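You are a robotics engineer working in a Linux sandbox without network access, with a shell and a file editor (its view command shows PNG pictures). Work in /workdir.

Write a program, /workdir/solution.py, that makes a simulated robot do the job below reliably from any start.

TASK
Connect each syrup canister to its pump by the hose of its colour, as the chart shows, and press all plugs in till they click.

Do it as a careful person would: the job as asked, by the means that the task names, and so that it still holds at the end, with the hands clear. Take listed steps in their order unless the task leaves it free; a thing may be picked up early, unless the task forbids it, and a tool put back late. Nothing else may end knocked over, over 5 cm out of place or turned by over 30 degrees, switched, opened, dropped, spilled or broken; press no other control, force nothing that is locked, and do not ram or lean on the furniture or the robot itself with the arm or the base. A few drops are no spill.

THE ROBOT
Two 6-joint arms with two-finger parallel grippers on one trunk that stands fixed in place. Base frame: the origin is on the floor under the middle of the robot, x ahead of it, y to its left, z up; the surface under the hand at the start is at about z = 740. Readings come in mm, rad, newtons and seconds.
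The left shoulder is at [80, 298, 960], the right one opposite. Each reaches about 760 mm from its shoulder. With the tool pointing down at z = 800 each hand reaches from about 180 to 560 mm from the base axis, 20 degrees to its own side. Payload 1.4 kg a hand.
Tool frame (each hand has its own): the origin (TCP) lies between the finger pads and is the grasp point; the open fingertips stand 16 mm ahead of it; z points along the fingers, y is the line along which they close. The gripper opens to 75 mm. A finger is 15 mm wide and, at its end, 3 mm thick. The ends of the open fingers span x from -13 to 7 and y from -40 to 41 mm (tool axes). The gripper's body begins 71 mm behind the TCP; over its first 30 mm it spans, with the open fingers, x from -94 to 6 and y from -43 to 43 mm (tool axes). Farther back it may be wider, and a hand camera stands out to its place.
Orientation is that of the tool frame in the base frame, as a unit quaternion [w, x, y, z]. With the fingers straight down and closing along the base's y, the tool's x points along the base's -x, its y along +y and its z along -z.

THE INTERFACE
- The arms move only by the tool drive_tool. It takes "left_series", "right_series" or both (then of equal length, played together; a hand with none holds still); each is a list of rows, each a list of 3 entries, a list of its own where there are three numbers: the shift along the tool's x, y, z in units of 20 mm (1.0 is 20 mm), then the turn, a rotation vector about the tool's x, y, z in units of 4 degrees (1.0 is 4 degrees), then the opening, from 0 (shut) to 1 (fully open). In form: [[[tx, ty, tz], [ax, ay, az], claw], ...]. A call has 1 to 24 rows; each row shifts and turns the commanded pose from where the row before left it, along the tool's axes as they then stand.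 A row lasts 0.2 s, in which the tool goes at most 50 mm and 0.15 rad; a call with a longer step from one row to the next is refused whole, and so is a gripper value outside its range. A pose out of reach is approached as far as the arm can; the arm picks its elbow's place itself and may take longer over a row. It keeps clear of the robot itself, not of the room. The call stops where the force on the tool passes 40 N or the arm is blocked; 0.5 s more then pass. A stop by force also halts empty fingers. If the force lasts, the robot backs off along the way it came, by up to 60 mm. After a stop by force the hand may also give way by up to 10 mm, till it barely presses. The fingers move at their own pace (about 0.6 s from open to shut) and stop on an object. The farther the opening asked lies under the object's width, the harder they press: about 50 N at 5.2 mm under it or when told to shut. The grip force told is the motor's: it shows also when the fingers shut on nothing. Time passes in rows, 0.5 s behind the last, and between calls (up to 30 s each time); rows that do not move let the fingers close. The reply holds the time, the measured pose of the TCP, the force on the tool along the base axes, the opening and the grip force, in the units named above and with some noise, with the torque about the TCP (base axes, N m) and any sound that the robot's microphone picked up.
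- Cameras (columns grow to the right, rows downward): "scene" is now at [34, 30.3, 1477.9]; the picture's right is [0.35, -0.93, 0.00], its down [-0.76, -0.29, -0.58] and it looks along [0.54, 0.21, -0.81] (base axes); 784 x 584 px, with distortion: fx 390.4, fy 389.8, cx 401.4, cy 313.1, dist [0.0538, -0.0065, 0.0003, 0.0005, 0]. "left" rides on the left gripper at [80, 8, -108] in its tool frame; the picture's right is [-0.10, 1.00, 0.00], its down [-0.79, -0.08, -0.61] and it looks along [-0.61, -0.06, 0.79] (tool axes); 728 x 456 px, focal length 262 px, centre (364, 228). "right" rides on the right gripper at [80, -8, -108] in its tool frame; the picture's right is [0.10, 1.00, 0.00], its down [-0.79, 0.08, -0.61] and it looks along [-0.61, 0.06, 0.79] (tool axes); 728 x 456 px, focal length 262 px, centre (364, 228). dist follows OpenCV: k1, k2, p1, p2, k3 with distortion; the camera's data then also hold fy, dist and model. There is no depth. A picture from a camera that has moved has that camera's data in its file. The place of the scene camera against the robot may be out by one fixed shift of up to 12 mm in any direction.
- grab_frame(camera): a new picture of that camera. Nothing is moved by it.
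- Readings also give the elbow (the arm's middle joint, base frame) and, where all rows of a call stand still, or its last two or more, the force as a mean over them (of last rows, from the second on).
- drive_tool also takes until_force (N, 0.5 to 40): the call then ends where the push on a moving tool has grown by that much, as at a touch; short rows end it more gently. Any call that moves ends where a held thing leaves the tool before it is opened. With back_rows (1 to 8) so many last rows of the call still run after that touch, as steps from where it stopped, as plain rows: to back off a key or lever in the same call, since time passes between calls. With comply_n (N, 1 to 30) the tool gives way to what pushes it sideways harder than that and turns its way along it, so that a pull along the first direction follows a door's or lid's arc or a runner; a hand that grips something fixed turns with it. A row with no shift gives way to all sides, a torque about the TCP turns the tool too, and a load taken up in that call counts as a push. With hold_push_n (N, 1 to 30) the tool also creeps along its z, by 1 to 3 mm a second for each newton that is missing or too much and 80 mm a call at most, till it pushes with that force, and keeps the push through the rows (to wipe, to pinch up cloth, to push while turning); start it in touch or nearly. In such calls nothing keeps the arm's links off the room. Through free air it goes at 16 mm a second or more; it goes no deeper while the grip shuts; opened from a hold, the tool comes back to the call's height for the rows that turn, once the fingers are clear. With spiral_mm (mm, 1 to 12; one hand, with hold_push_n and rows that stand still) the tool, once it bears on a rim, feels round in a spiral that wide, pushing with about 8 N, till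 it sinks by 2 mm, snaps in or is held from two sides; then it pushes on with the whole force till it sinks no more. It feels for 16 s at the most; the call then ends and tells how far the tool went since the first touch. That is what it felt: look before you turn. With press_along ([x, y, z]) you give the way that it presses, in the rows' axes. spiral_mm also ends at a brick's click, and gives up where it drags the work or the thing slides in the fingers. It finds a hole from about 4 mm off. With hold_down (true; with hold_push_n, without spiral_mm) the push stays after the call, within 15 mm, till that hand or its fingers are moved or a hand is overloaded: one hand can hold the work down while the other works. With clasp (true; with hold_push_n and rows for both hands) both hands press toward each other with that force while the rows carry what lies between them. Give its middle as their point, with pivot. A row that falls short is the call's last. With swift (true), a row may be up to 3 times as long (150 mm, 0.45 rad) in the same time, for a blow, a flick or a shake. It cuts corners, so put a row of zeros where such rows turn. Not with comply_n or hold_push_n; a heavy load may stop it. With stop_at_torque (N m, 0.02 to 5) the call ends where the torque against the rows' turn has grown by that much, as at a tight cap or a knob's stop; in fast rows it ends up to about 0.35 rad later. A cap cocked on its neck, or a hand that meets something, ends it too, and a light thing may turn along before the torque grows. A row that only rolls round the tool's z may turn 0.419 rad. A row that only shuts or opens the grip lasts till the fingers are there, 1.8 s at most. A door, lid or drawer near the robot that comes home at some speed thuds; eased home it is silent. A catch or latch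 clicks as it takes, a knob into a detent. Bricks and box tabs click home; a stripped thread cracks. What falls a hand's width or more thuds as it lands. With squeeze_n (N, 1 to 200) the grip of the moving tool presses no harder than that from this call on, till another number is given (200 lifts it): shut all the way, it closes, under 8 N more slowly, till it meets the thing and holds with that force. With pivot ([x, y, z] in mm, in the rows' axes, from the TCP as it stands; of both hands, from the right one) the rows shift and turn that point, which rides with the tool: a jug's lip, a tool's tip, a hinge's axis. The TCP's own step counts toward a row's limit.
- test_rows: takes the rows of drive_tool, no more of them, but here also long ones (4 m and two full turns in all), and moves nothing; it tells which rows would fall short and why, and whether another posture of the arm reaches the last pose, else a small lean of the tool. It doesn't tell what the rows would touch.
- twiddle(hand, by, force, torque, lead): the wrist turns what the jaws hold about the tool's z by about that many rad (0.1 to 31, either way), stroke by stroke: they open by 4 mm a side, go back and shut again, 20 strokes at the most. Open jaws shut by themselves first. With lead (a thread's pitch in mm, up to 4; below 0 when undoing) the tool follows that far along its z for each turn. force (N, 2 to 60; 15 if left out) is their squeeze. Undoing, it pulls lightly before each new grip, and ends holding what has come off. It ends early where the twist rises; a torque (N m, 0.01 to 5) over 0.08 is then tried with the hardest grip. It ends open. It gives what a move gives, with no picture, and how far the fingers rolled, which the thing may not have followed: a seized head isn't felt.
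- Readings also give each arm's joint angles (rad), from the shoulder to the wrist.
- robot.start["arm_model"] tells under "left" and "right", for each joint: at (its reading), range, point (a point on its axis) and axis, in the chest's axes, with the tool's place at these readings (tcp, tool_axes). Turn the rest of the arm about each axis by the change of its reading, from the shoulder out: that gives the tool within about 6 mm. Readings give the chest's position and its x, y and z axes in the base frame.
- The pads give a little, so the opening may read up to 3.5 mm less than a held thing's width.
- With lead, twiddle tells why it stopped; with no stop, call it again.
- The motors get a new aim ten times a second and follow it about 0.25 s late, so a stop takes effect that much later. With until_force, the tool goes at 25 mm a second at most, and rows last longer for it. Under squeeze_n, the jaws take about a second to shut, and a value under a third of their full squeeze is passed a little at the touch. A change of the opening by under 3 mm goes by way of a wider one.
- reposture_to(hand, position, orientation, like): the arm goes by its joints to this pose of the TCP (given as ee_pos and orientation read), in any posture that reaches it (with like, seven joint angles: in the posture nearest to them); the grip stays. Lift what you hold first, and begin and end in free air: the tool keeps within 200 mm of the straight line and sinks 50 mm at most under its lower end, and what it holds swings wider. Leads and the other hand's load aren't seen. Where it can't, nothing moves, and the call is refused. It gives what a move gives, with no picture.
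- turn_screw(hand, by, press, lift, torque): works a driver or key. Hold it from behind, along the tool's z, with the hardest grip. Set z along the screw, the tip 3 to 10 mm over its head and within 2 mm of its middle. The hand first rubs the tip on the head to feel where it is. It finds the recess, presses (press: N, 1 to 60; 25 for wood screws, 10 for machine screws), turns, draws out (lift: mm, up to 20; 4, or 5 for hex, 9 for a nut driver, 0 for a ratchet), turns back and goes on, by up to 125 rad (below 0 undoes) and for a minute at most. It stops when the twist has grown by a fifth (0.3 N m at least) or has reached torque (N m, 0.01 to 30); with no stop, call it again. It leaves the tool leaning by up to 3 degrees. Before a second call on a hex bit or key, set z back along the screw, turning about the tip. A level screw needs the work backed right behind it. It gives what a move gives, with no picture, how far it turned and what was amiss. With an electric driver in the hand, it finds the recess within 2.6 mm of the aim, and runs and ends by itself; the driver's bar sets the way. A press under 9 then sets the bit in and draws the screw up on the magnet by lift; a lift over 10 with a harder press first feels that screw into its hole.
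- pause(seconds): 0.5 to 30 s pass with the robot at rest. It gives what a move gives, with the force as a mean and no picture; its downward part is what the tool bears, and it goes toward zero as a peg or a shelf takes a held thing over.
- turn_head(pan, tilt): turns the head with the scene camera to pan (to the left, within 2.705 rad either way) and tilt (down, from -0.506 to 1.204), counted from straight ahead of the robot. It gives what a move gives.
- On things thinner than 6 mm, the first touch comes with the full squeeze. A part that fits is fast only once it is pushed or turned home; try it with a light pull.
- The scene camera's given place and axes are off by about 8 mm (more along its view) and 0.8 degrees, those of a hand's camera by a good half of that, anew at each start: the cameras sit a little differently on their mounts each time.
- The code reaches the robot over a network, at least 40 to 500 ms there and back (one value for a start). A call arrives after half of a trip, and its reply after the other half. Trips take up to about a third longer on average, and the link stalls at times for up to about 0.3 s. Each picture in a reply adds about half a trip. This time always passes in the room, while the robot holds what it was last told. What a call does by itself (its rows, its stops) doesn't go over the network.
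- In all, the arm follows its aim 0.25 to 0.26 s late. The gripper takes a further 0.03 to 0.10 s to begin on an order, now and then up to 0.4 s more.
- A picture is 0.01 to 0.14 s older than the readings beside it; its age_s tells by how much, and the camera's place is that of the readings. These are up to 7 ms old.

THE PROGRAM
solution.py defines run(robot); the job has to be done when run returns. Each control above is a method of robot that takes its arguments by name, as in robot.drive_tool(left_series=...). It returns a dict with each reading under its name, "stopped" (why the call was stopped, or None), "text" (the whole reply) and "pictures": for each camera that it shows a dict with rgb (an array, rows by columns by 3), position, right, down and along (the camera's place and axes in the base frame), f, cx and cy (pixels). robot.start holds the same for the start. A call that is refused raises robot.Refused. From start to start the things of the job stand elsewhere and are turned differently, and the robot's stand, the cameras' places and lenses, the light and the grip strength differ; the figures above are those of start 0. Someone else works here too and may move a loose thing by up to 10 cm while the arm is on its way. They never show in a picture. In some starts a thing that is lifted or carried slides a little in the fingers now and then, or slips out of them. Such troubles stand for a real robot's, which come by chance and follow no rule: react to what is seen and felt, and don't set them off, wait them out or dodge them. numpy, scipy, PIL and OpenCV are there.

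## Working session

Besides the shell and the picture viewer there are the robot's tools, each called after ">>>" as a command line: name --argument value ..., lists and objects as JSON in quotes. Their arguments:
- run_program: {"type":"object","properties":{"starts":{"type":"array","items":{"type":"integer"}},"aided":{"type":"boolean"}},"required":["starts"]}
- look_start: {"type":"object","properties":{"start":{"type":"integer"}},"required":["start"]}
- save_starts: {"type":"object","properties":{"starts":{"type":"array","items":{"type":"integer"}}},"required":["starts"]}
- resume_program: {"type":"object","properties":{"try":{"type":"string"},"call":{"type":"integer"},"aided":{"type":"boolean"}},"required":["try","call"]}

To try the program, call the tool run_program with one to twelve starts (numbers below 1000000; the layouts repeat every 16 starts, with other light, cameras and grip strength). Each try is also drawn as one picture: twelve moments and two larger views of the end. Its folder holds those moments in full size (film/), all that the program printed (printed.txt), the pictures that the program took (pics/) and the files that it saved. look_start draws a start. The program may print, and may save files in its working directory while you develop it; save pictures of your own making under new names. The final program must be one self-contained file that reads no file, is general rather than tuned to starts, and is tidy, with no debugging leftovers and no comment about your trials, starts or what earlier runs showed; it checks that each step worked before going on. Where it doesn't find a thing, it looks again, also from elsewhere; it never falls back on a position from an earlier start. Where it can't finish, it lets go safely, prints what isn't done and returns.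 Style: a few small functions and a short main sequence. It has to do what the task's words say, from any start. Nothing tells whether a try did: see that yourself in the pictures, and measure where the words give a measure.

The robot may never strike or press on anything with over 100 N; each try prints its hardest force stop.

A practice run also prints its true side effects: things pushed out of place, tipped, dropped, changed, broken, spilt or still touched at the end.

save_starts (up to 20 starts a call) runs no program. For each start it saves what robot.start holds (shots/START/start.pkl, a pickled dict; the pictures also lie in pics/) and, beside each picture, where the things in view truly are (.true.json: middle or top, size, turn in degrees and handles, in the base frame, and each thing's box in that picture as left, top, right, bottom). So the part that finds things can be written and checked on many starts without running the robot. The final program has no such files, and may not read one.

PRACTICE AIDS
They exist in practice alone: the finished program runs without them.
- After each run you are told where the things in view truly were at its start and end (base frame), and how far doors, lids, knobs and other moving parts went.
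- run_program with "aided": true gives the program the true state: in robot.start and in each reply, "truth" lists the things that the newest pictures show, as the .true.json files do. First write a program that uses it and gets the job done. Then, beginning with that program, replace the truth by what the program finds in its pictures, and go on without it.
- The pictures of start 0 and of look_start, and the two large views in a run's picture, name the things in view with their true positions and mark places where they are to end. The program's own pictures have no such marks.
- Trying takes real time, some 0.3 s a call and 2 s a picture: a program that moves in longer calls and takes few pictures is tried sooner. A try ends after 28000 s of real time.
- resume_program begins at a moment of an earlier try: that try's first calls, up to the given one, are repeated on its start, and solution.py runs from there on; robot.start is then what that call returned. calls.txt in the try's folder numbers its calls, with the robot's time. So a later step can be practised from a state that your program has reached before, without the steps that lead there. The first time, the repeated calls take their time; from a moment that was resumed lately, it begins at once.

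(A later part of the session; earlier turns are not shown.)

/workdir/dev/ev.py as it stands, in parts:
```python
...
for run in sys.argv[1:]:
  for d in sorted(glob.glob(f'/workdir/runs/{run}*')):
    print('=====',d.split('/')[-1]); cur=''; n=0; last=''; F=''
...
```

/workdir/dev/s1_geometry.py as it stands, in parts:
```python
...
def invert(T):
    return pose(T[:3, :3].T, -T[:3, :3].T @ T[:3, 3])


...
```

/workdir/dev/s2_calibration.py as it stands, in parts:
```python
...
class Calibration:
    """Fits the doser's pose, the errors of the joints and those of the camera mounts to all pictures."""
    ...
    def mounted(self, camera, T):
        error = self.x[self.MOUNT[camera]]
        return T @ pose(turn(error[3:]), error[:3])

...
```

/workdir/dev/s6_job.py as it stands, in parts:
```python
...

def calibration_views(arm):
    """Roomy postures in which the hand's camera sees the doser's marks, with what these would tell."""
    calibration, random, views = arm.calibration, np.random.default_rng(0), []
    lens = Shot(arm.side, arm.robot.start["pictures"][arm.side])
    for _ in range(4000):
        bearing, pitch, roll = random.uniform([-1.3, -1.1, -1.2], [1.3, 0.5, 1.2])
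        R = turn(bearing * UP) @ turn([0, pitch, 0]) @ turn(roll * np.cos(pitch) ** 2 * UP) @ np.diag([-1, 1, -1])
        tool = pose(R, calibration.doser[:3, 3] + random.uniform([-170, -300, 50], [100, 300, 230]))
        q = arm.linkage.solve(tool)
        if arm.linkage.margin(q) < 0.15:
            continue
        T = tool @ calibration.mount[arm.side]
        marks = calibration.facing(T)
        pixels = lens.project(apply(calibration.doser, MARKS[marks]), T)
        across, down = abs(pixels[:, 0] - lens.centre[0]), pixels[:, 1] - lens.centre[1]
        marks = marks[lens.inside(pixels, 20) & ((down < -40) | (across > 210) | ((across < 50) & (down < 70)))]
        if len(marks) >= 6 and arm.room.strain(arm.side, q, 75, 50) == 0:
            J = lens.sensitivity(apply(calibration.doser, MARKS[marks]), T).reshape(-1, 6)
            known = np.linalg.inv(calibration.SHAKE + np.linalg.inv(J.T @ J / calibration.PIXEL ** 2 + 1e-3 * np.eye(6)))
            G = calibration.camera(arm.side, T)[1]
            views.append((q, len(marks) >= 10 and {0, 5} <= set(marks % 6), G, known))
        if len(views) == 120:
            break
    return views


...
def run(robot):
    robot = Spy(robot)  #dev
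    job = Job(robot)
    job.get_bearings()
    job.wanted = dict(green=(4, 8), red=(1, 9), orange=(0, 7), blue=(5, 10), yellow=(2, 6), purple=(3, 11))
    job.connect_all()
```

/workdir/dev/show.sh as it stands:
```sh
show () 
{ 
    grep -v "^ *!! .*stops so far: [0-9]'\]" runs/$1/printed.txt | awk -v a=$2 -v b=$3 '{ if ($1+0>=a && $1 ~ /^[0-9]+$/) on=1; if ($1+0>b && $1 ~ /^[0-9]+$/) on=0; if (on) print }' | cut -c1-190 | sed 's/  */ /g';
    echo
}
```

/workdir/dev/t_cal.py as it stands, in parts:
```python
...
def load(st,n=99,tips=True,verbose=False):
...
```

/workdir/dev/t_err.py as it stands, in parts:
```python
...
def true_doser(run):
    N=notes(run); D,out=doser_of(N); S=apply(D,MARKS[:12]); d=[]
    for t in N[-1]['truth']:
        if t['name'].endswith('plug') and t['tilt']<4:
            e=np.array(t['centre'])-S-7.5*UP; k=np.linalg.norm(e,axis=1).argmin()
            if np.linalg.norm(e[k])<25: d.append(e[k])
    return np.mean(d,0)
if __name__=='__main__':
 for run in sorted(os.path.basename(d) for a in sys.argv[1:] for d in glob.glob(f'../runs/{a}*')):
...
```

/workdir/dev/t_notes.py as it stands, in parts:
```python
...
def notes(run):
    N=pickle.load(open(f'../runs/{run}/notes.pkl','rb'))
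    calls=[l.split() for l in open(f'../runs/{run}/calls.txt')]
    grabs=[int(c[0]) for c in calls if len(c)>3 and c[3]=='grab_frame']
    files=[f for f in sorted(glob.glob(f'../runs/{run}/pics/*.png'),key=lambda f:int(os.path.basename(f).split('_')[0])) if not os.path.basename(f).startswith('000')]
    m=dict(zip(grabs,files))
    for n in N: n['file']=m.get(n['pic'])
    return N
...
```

View /tmp/m.png

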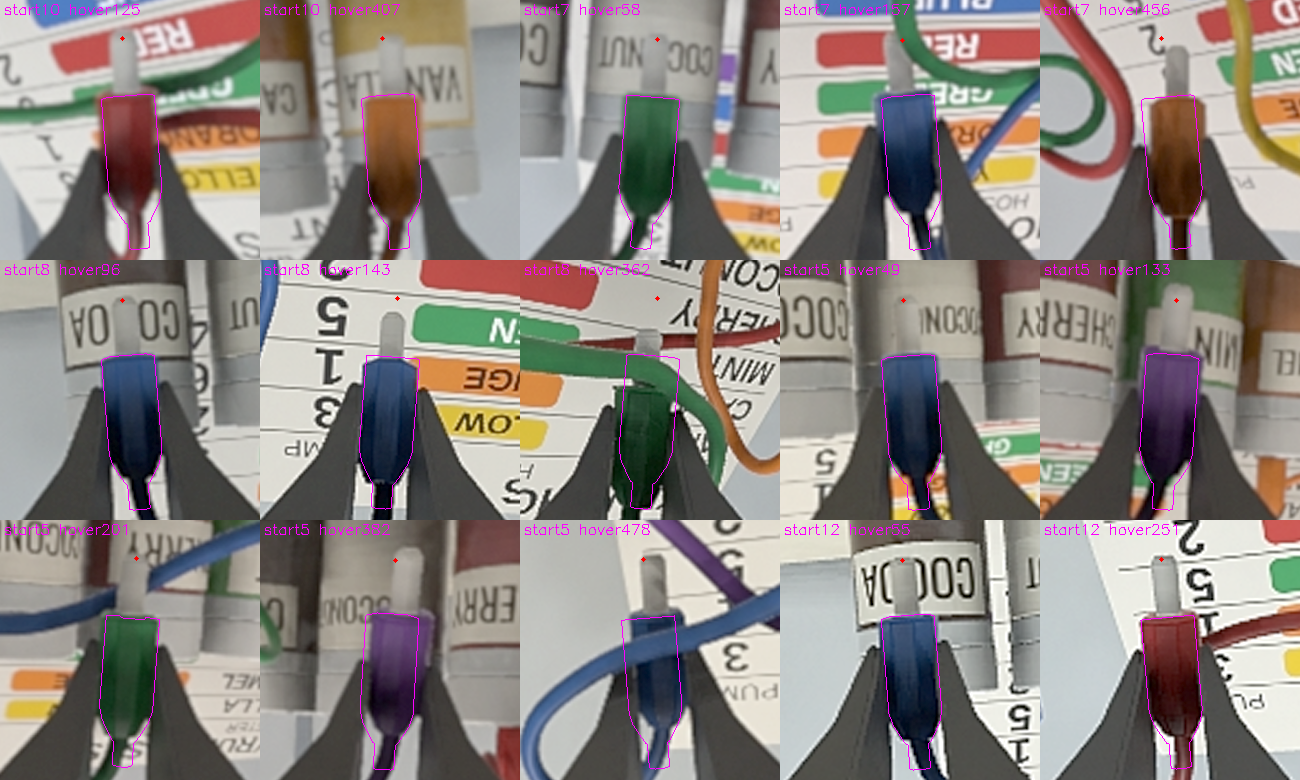

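```bash
cd /workdir; source dev/show.sh; show 014_start10 452 486 | grep -v "candidate\|truth"; show 014_start7 680 712 | grep -v "candidate"; show 014_start12 272 292 | grep -v "candidate"; show 014_start3 202 232;  show 014_start3 470 493 | grep -v candidate; show 014_start3 402 435 | grep -v "candidate"; grep -n " 26[0-9] \|^26[0-9] " runs/014_start3/calls.txt | cut -c1-200 | head
```

```text
 452 c239 p239 survey {4: 'green', 8: 'green', 1: 'red', 3: 'purple', 11: 'purple'}
 452 c239 p239 CHOSEN orange 0 Plan(direct left a60 cost 4.3 g 3.8 open 30 roll 25 s 0.0 goal [441. 415.] dir 1)
 462 c242 p242 side view Plug([ 403.7 -183.5 741.6] yaw -156 dip 1 q 0.94) Plug([ 403.4 -183.2 741.7] yaw -159 dip -1 q 0.89)
 462 c242 p242 revised Plan(direct left a60 cost 4.4 g 3.9 open 30 roll 25 s 0.0 goal [441. 415.] dir 1)
 466 c244 p244 top view Plug([ 403. -184.2 741.5] yaw -160 dip -0 q 0.88)
 466 c244 p244 revised Plan(direct left a60 cost 4.6 g 4.1 open 30 roll 25 s 0.0 goal [441. 415.] dir 1)
 475 c252 p244 down [-1.4 -0.98 4.6 ]
something lies in the way of the fingers
 486 c258 p258 survey {4: 'green', 8: 'green', 1: 'red', 3: 'purple', 11: 'purple'}
 486 c258 p258 CHOSEN blue 5 Plan(direct left a55 cost 0.4 g 0.4 open 22 roll 0 s 0.0 goal [445. 135.] dir 1)

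 680 c382 p382 survey {4: 'green', 8: 'green', 5: 'blue', 10: 'blue', 2: 'yellow', 6: 'yellow', 1: 'red', 9: 'red', 3: 'purple', 11: 'purple'}
 680 c382 p382 CHOSEN orange 0 Plan(direct left a60 cost 5.0 g 4.5 open 30 roll 25 s 0.0 goal [450. 362.] dir 1)
 truth left [([387.0, -213.0, 746.0], -72.0, 90), ([659.0, -127.0, 746.0], -72.0, 90)]
 689 c385 p385 side view Plug([ 393.2 -214.5 740.7] yaw -156 dip 1 q 0.89) Plug([ 392.7 -214. 740.7] yaw -159 dip 1 q 0.85)
 689 c385 p385 revised Plan(direct left a60 cost 4.6 g 4.1 open 30 roll 25 s 0.0 goal [450. 362.] dir 1)
 truth left [([387.0, -213.0, 746.0], -72.0, 90), ([659.0, -127.0, 746.0], -72.0, 90)]
 692 c387 p387 top view Plug([ 392.2 -214.3 740.6] yaw -162 dip -0 q 0.86)
 692 c387 p387 revised Plan(direct left a65 cost 6.0 g 4.0 open 30 roll 25 s 0.0 goal [450. 362.] dir 1)
 701 c395 p387 down [-0. -0.18 6.04]
something lies in the way of the fingers
 truth scene [([387.0, -213.0, 746.0], -72.0, 90), ([659.0, -127.0, 746.0], -72.0, 90)]
 712 c401 p401 survey {4: 'green', 8: 'green', 5: 'blue', 10: 'blue', 2: 'yellow', 6: 'yellow', 1: 'red', 9: 'red', 3: 'purple', 11: 'purple'}
 712 c401 p401 CHOSEN orange 0 Plan(STAGE right a90 cost 5.4 g 0.0 open 22 roll 0 s 0.0 goal [296. -80.] dir -134)
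 truth right [([387.0, -213.0, 746.0], -72.0, 90), ([659.0, -127.0, 746.0], -72.0, 90)]

 272 c152 p152 survey {5: 'blue', 10: 'blue', 2: 'yellow', 6: 'yellow'}
 272 c152 p152 CHOSEN green 4 Plan(STAGE right a-90 cost 5.4 g 0.0 open 22 roll -0 s 0.0 goal [294. 5.] dir 156)
the right arm fell 50 mm short
 truth scene [([312.0, 87.0, 746.0], -108.0, 90), ([582.0, -1.0, 746.0], -108.0, 90)]
 292 c160 p160 survey {5: 'blue', 10: 'blue', 2: 'yellow', 6: 'yellow'}
 292 c160 p160 CHOSEN purple 3 Plan(direct left a55 cost 0.3 g 0.3 open 22 roll 0 s 0.0 goal [410. 184.] dir -2)

 202 c108 p108 survey {4: 'green', 8: 'green', 1: 'red'}
 202 c108 p108 candidate red Plug([338.1 206.2 783. ] yaw -120 dip 31 q 0.83) Plan(direct left a55 cost 7.1 g 6.0 open 30 roll 57 s 1.1 goal [487. 247.] dir -15) 0.0
 202 c108 p108 CHOSEN red 9 Plan(direct left a55 cost 7.1 g 6.0 open 30 roll 57 s 1.1 goal [487. 247.] dir -15)
the left arm fell 45 mm short
 truth scene [([405.0, 354.0, 808.0], -83.0, 2), ([347.0, 201.0, 783.0], 153.0, 50)]
 214 c114 p114 survey {4: 'green', 8: 'green', 1: 'red'}
 214 c114 p114 candidate red Plug([338. 206.2 783. ] yaw -120 dip 31 q 0.83) Plan(direct left a55 cost 7.1 g 5.9 open 30 roll 57 s 1.2 goal [487. 247.] dir 30) 0.0
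 214 c114 p114 CHOSEN red 9 Plan(direct left a55 cost 7.1 g 5.9 open 30 roll 57 s 1.2 goal [487. 247.] dir 30)
 truth left [([405.0, 354.0, 808.0], -83.0, 2), ([347.0, 201.0, 783.0], 153.0, 50)]
 222 c116 p116 side view Plug([339.3 198.3 745.2] yaw -125 dip 1 q 0.89) Plug([340.3 201.8 754. ] yaw -122 dip 23 q 0.83)
 222 c116 p116 revised None
the left hand cannot take the red plug as it lies
 truth scene [([405.0, 354.0, 808.0], -83.0, 2), ([347.0, 201.0, 783.0], 153.0, 50)]
 232 c120 p120 survey {4: 'green', 8: 'green', 1: 'red'}
 232 c120 p120 candidate red Plug([340.3 201.8 754. ] yaw -122 dip 23 q 0.83) None 0.0
 232 c120 p120 candidate blue Plug([238.3 412. 745. ] yaw -166 dip 0 q 0.85) Plan(direct left a55 cost 3.2 g 3.2 open 34 roll 0 s 0.0 goal [397. 134.] dir 0) 0.0
 232 c120 p120 candidate blue Plug([331. 944.5 745. ] yaw 1 dip -0 q 0.73) None 14.4
 232 c120 p120 candidate blue Plug([427.2 940.8 745.2] yaw 177 dip 2 q 0.63) None 13.6
 232 c120 p120 candidate blue Plug([364.4 944.6 745.1] yaw 2 dip -0 q 0.62) None 14.6
 232 c120 p120 candidate yellow Plug([560. 581. 745.1] yaw -0 dip -0 q 0.87) Plan(direct left a55 cost 4.9 g 4.1 open 34 roll 0 s 0.8 goal [396. 302.] dir -15) 0.0
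 232 c120 p120 candidate yellow Plug([281.2 572.5 745.1] yaw 180 dip 1 q 0.86) Plan(direct left a55 cost 1.5 g 0.7 open 26 roll 0 s 0.8 goal [396. 302.] dir -15) 0.0
 232 c120 p120 CHOSEN yellow 2 Plan(direct left a55 cost 1.5 g 0.7 open 26 roll 0 s 0.8 goal [396. 302.] dir -15)
 truth left [([290.0, 568.0, 746.0], -88.0, 90), ([575.0, 578.0, 746.0], -88.0, 90)]

 472 c256 p253 press 5 [2.29 0.2 7.26] [-3.0, -8.1, 5.3] False
 473 c257 p253 press 9 [ 2.27 -0.57 8.91] [-1.8, -1.3, 12.3] False
 !! drive_tool None ['heard: snap']
 474 c258 p253 press 11 [ 1.17 -1.48 12.89] [-3.9, -2.2, 11.0] True
 477 c260 p253 SEATED purple 3
 !! drive_tool stopped in row 12 (right hand): the arm was blocked; the commanded pose is now the measured one ['heard: pop', 'stops so far: 1', 'stopped in row 12 (right hand): the
the right arm was stopped: stopped in row 12 (right hand): the arm was blocked; the commanded pose is now the measured one
a green plug has come out of its socket
 492 c268 p268 survey {8: 'green', 1: 'red', 2: 'yellow', 6: 'yellow', 5: 'blue', 10: 'blue', 3: 'purple'}
 492 c268 p268 CHOSEN purple 11 Plan(direct left a65 cost 2.7 g 0.3 open 26 roll -0 s 0.4 goal [488. 135.] dir 45)

 402 c218 p218 survey {4: 'green', 8: 'green', 1: 'red', 2: 'yellow', 6: 'yellow', 5: 'blue', 10: 'blue'}
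 402 c218 p218 CHOSEN orange 0 Plan(direct left a55 cost 1.6 g 1.6 open 26 roll 13 s 0.0 goal [395. 414.] dir 0)
 truth left [([248.0, -105.0, 746.0], -97.0, 90), ([528.0, -136.0, 748.0], -93.0, 86)]
 411 c221 p221 side view Plug([242.3 -99.3 745.2] yaw 177 dip 0 q 0.90) Plug([242.1 -99.2 745.2] yaw 174 dip -1 q 0.87)
 411 c221 p221 revised Plan(direct left a55 cost 1.8 g 1.8 open 26 roll 13 s 0.0 goal [395. 414.] dir 0)
 truth left [([248.0, -105.0, 746.0], -97.0, 90), ([528.0, -136.0, 748.0], -93.0, 86)]
 416 c223 p223 top view Plug([ 241.7 -100.3 745. ] yaw 173 dip -0 q 0.88)
 416 c223 p223 revised Plan(direct left a55 cost 1.9 g 1.9 open 26 roll 13 s 0.0 goal [395. 414.] dir 0)
 424 c231 p223 down [ 0.32 -1.73 4.24]
 425 c232 p223 shut 8.5 [-1.16 -2.87 5.45]
the left hand does not hold a plug: its opening is 8.5 mm
 truth scene [([247.0, -106.0, 746.0], -96.0, 90), ([528.0, -137.0, 747.0], -94.0, 85)]
 435 c237 p237 survey {4: 'green', 8: 'green', 1: 'red', 2: 'yellow', 6: 'yellow', 5: 'blue', 10: 'blue'}
 435 c237 p237 CHOSEN purple 3 Plan(direct right a55 cost 0.5 g 0.4 open 22 roll 0 s 0.2 goal [396. 246.] dir 15)

260:260 477.1 s drive_tool
261:261 479.0 s drive_tool
262:262 482.2 s drive_tool
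263:263 483.1 s reposture_to
264:264 484.0 s drive_tool
265:265 485.5 s drive_tool
266:266 491.2 s drive_tool
267:267 492.1 s drive_tool
268:268 492.3 s grab_frame
269:269 498.9 s drive_tool
```

```bash
cd /workdir; cat > dev/p.py <<'EOF'
# montage of the program's pictures by the log's p-number: p.py COLS run:pic:pic run:pic ...
import sys,glob,os,cv2,numpy as np
cols=int(sys.argv[1]); ims=[]
for arg in sys.argv[2:]:
    run,*pics=arg.split(':'); d=f'/workdir/runs/{run}'
    calls=[l.split() for l in open(d+'/calls.txt')]; grabs=[int(c[0]) for c in calls if len(c)>3 and c[3]=='grab_frame']
    files=[f for f in sorted(glob.glob(d+'/pics/*.png'),key=lambda f:int(os.path.basename(f).split('_')[0])) if not os.path.basename(f).startswith('000')]
    m=dict(zip(grabs,files))
    for n in pics:
        f=m[int(n)] if n!='e' else [f for f in files if 'scene' in f][-1]; im=cv2.imread(f)
        if 'scene' in f: im=cv2.resize(im[205:433,215:579],(728,456),interpolation=cv2.INTER_CUBIC)
        cv2.putText(im,run[4:]+' '+n,(5,20),0,.7,(255,0,255),2); ims.append(im)
ims+= [ims[0]*0]*(-len(ims)%cols)
m=np.vstack([np.hstack(ims[i:i+cols]) for i in range(0,len(ims),cols)])
if cols>2: m=cv2.resize(m,None,fx=2.4/cols,fy=2.4/cols,interpolation=cv2.INTER_AREA)
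cv2.imwrite('/tmp/m.png',m)
EOF
python3 dev/p.py 3 014_start3:237:253:268:e 014_start5:229:e 014_start8:414:418:e 014_start7:e 014_start10:e 014_start12:e
```

```text
(no output)
```

View /tmp/m.png

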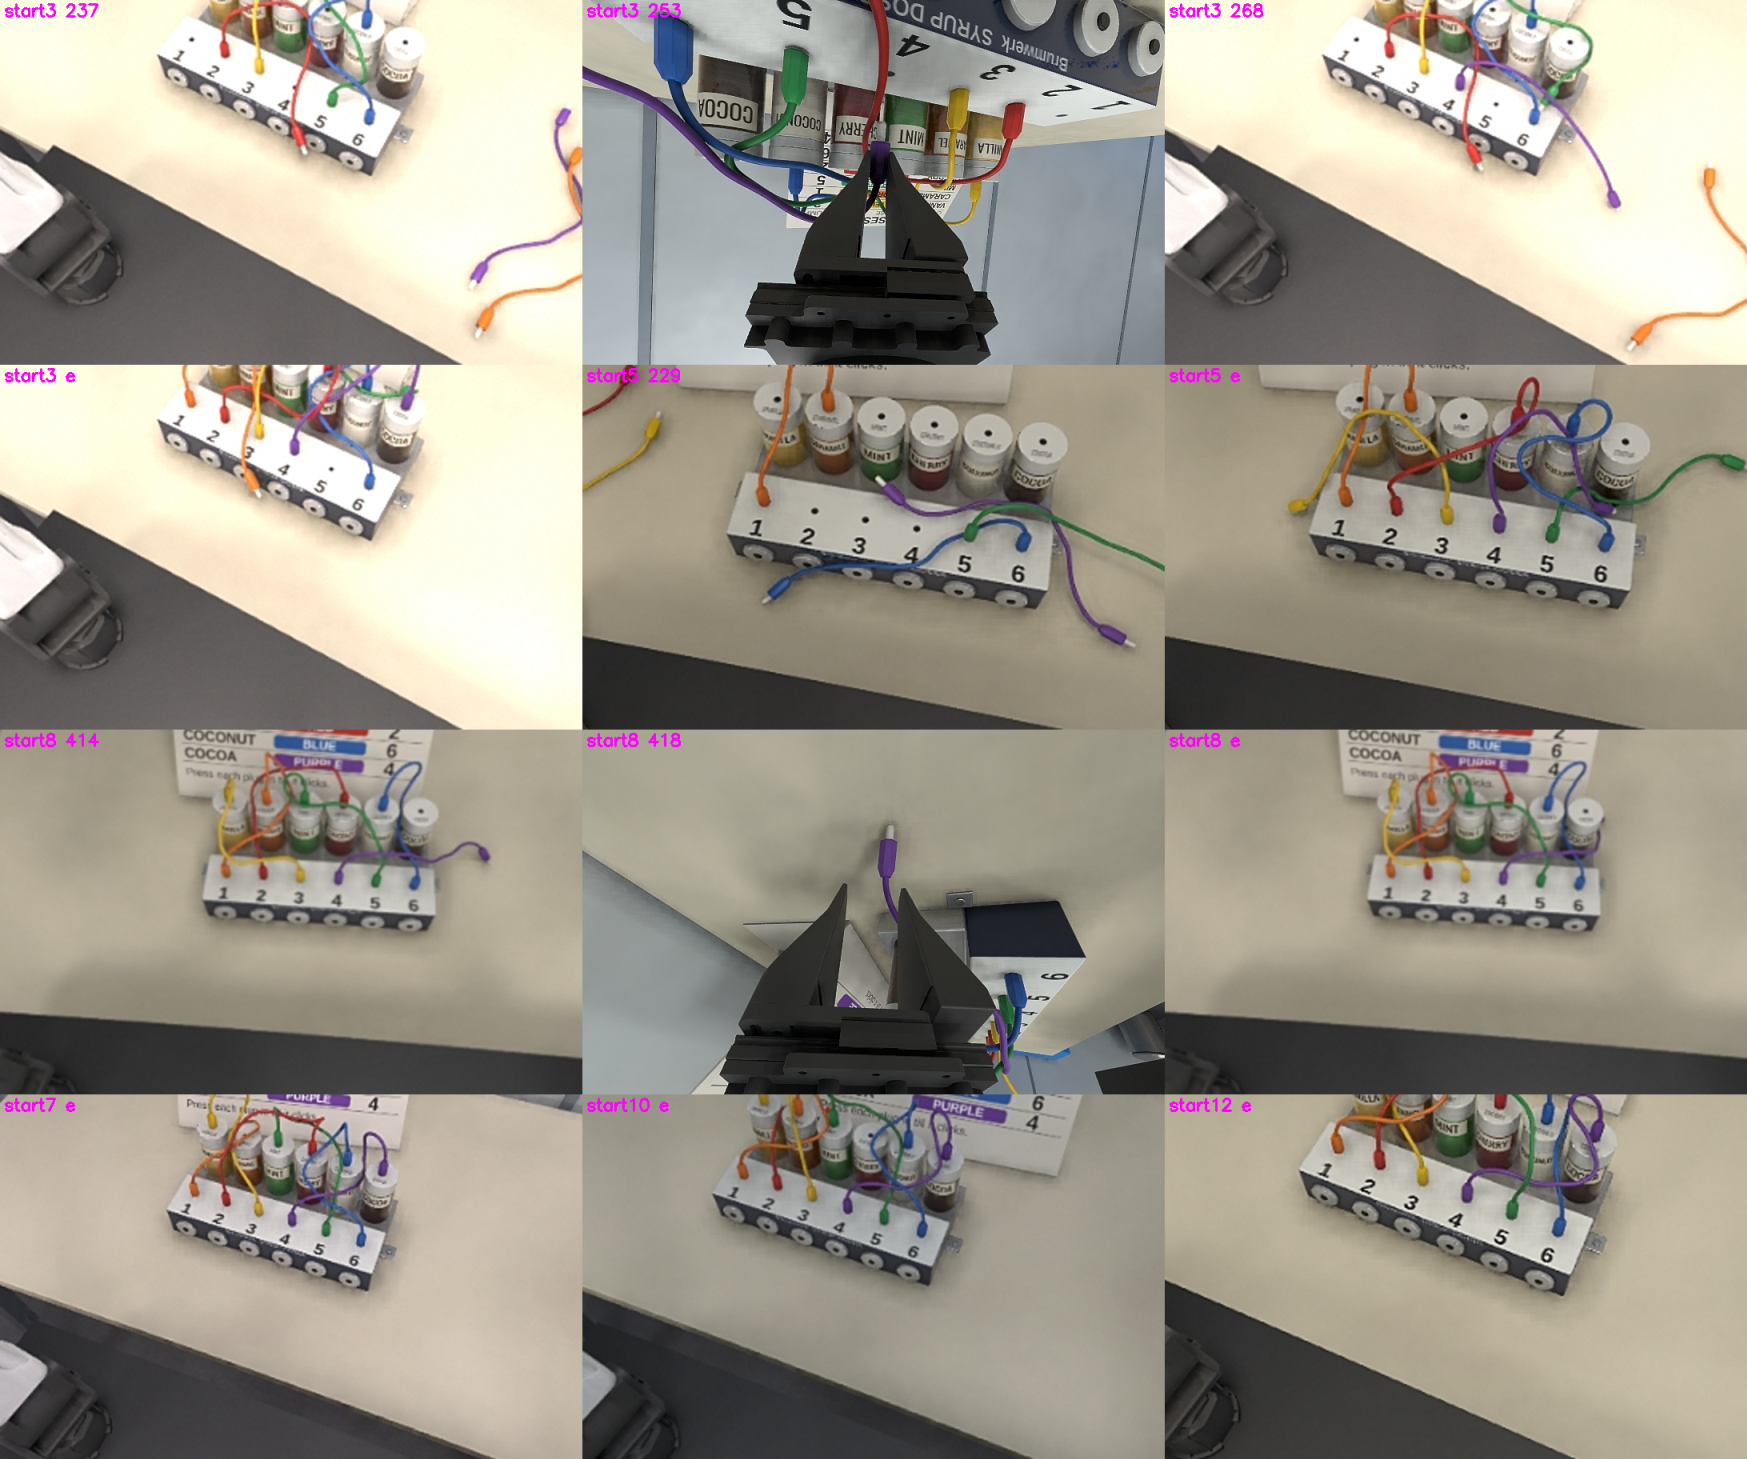

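```bash
cd /workdir/dev; cat >> t_notes.py <<'EOF'
def calib(run,N):
    st=int(run.split('start')[1]); c=Calibration(pickle.load(open(f'../shots/{st%16}/start.pkl','rb'))); c.x=[n for n in N if 'cal' in n][0]['cal'].copy(); return c
def runs(args): return sorted(os.path.basename(d) for a in args for d in glob.glob(f'../runs/{a}*'))
EOF
python3 - <<'EOF'
t=open('/workdir/dev/t_notes.py').read(); a=t.index("if __name__"); b=t.index('def calib')
open('/workdir/dev/t_notes.py','w').write(t[:a]+t[b:])
EOF
cat > t_fun.py <<'EOF'
from t_err import *
E=[];Fd=[];Sd=[]
for run in runs(sys.argv[1:]):
    N=notes(run); off=true_doser(run); c=calib(run,N); txt=open(f'../runs/{run}/printed.txt').read().split('\n')
    vec=lambda l:np.array(l.split('press')[1].split('[')[1].split(']')[0].split(),float)
    for n in N:
        if n['tag']!='hover': continue
        tool=n['T']@invert(c.mounted(n['camera'],c.mount[n['camera']])); P=tool@n['held']
        tr=[t for t in n['truth'] or [] if t['name']==n['colour']+' hose plug']
        L=[l for l in txt if ' p%d press 5 '%n['pic'] in l]; V=np.array([vec(l) for l in L]); ok=V[-1,2]>4
        i=max(k for k,l in enumerate(txt) if ' shut ' in l and int(l.split()[2][1:])<n['pic']); shut=np.array(txt[i].split('[')[1].split(']')[0].split(),float)
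        if ok and len(V)>1: Fd+=list(V[:-1,:2]-V[-1,:2])
        if tr:
            t=min(tr,key=lambda t:np.linalg.norm(np.array(t['centre'])-P[:3,3])); err=(np.array(t['centre'])-off-P[:3,3])@P[:3,:3]
            E.append(np.r_[err,(P[:3,3]-(n['tool']@n['held'])[:3,3])@P[:3,:3],shut[2],V[-1,:2],t['tilt'],len(V)])
E=np.array(E); print(E[:,:3].mean(0),E[:,:3].std(0),'creep',E[:,3:6].mean(0),E[:,3:6].std(0)); print(np.corrcoef(E[:,[0,3,6,7]].T).round(2)); print('in hole at',E[:,7:9].mean(0),E[:,7:9].std(0))
Fd=np.array(Fd); print(np.sort(np.linalg.norm(Fd,axis=1)))
im=np.full((500,1000,3),255,np.uint8)
for p in Fd: cv2.circle(im,(int(250-p[1]*25),int(250-p[0]*25)),4,(0,0,255),-1)
for e in E: cv2.circle(im,(int(750-e[8]*25),int(250-e[7]*25)),4,(0,150,0) if e[-1]==1 else (255,0,0),-1)
for r in (2,4,6):
    for x in (250,750): cv2.circle(im,(x,250),25*r,(0,0,0),1)
cv2.imwrite('/tmp/m.png',im)
EOF
python3 t_fun.py 014
```

```text
[-1.5 -0.1  0.5] [2.3 0.9 1.6] creep [ 0.1 -0.   0. ] [0.5 0.6 0.6]
[[ 1.  -0.1  0.1 -0.5]
 [-0.1  1.   0.1 -0.1]
 [ 0.1  0.1  1.  -0.2]
 [-0.5 -0.1 -0.2  1. ]]
in hole at [ 1.9 -0.2] [1.7 1.2]
[0.1 0.3 0.4 0.7 1.4 1.4 1.7 1.7 2.  2.  2.  2.2 2.3 2.3 2.4 2.4 2.5 2.5 2.7 2.7 2.8 3.  3.  3.  3.1 3.1 3.3 3.4 3.4 3.5 3.5 3.5 3.7 3.7 3.8 4.  4.  4.2 4.4 4.4 4.6 4.7 4.9 5.1 5.1 5.1 5.3 5.4 5.4
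 5.6 5.6 5.7 5.7 5.9 6.5 6.7 6.8]
```

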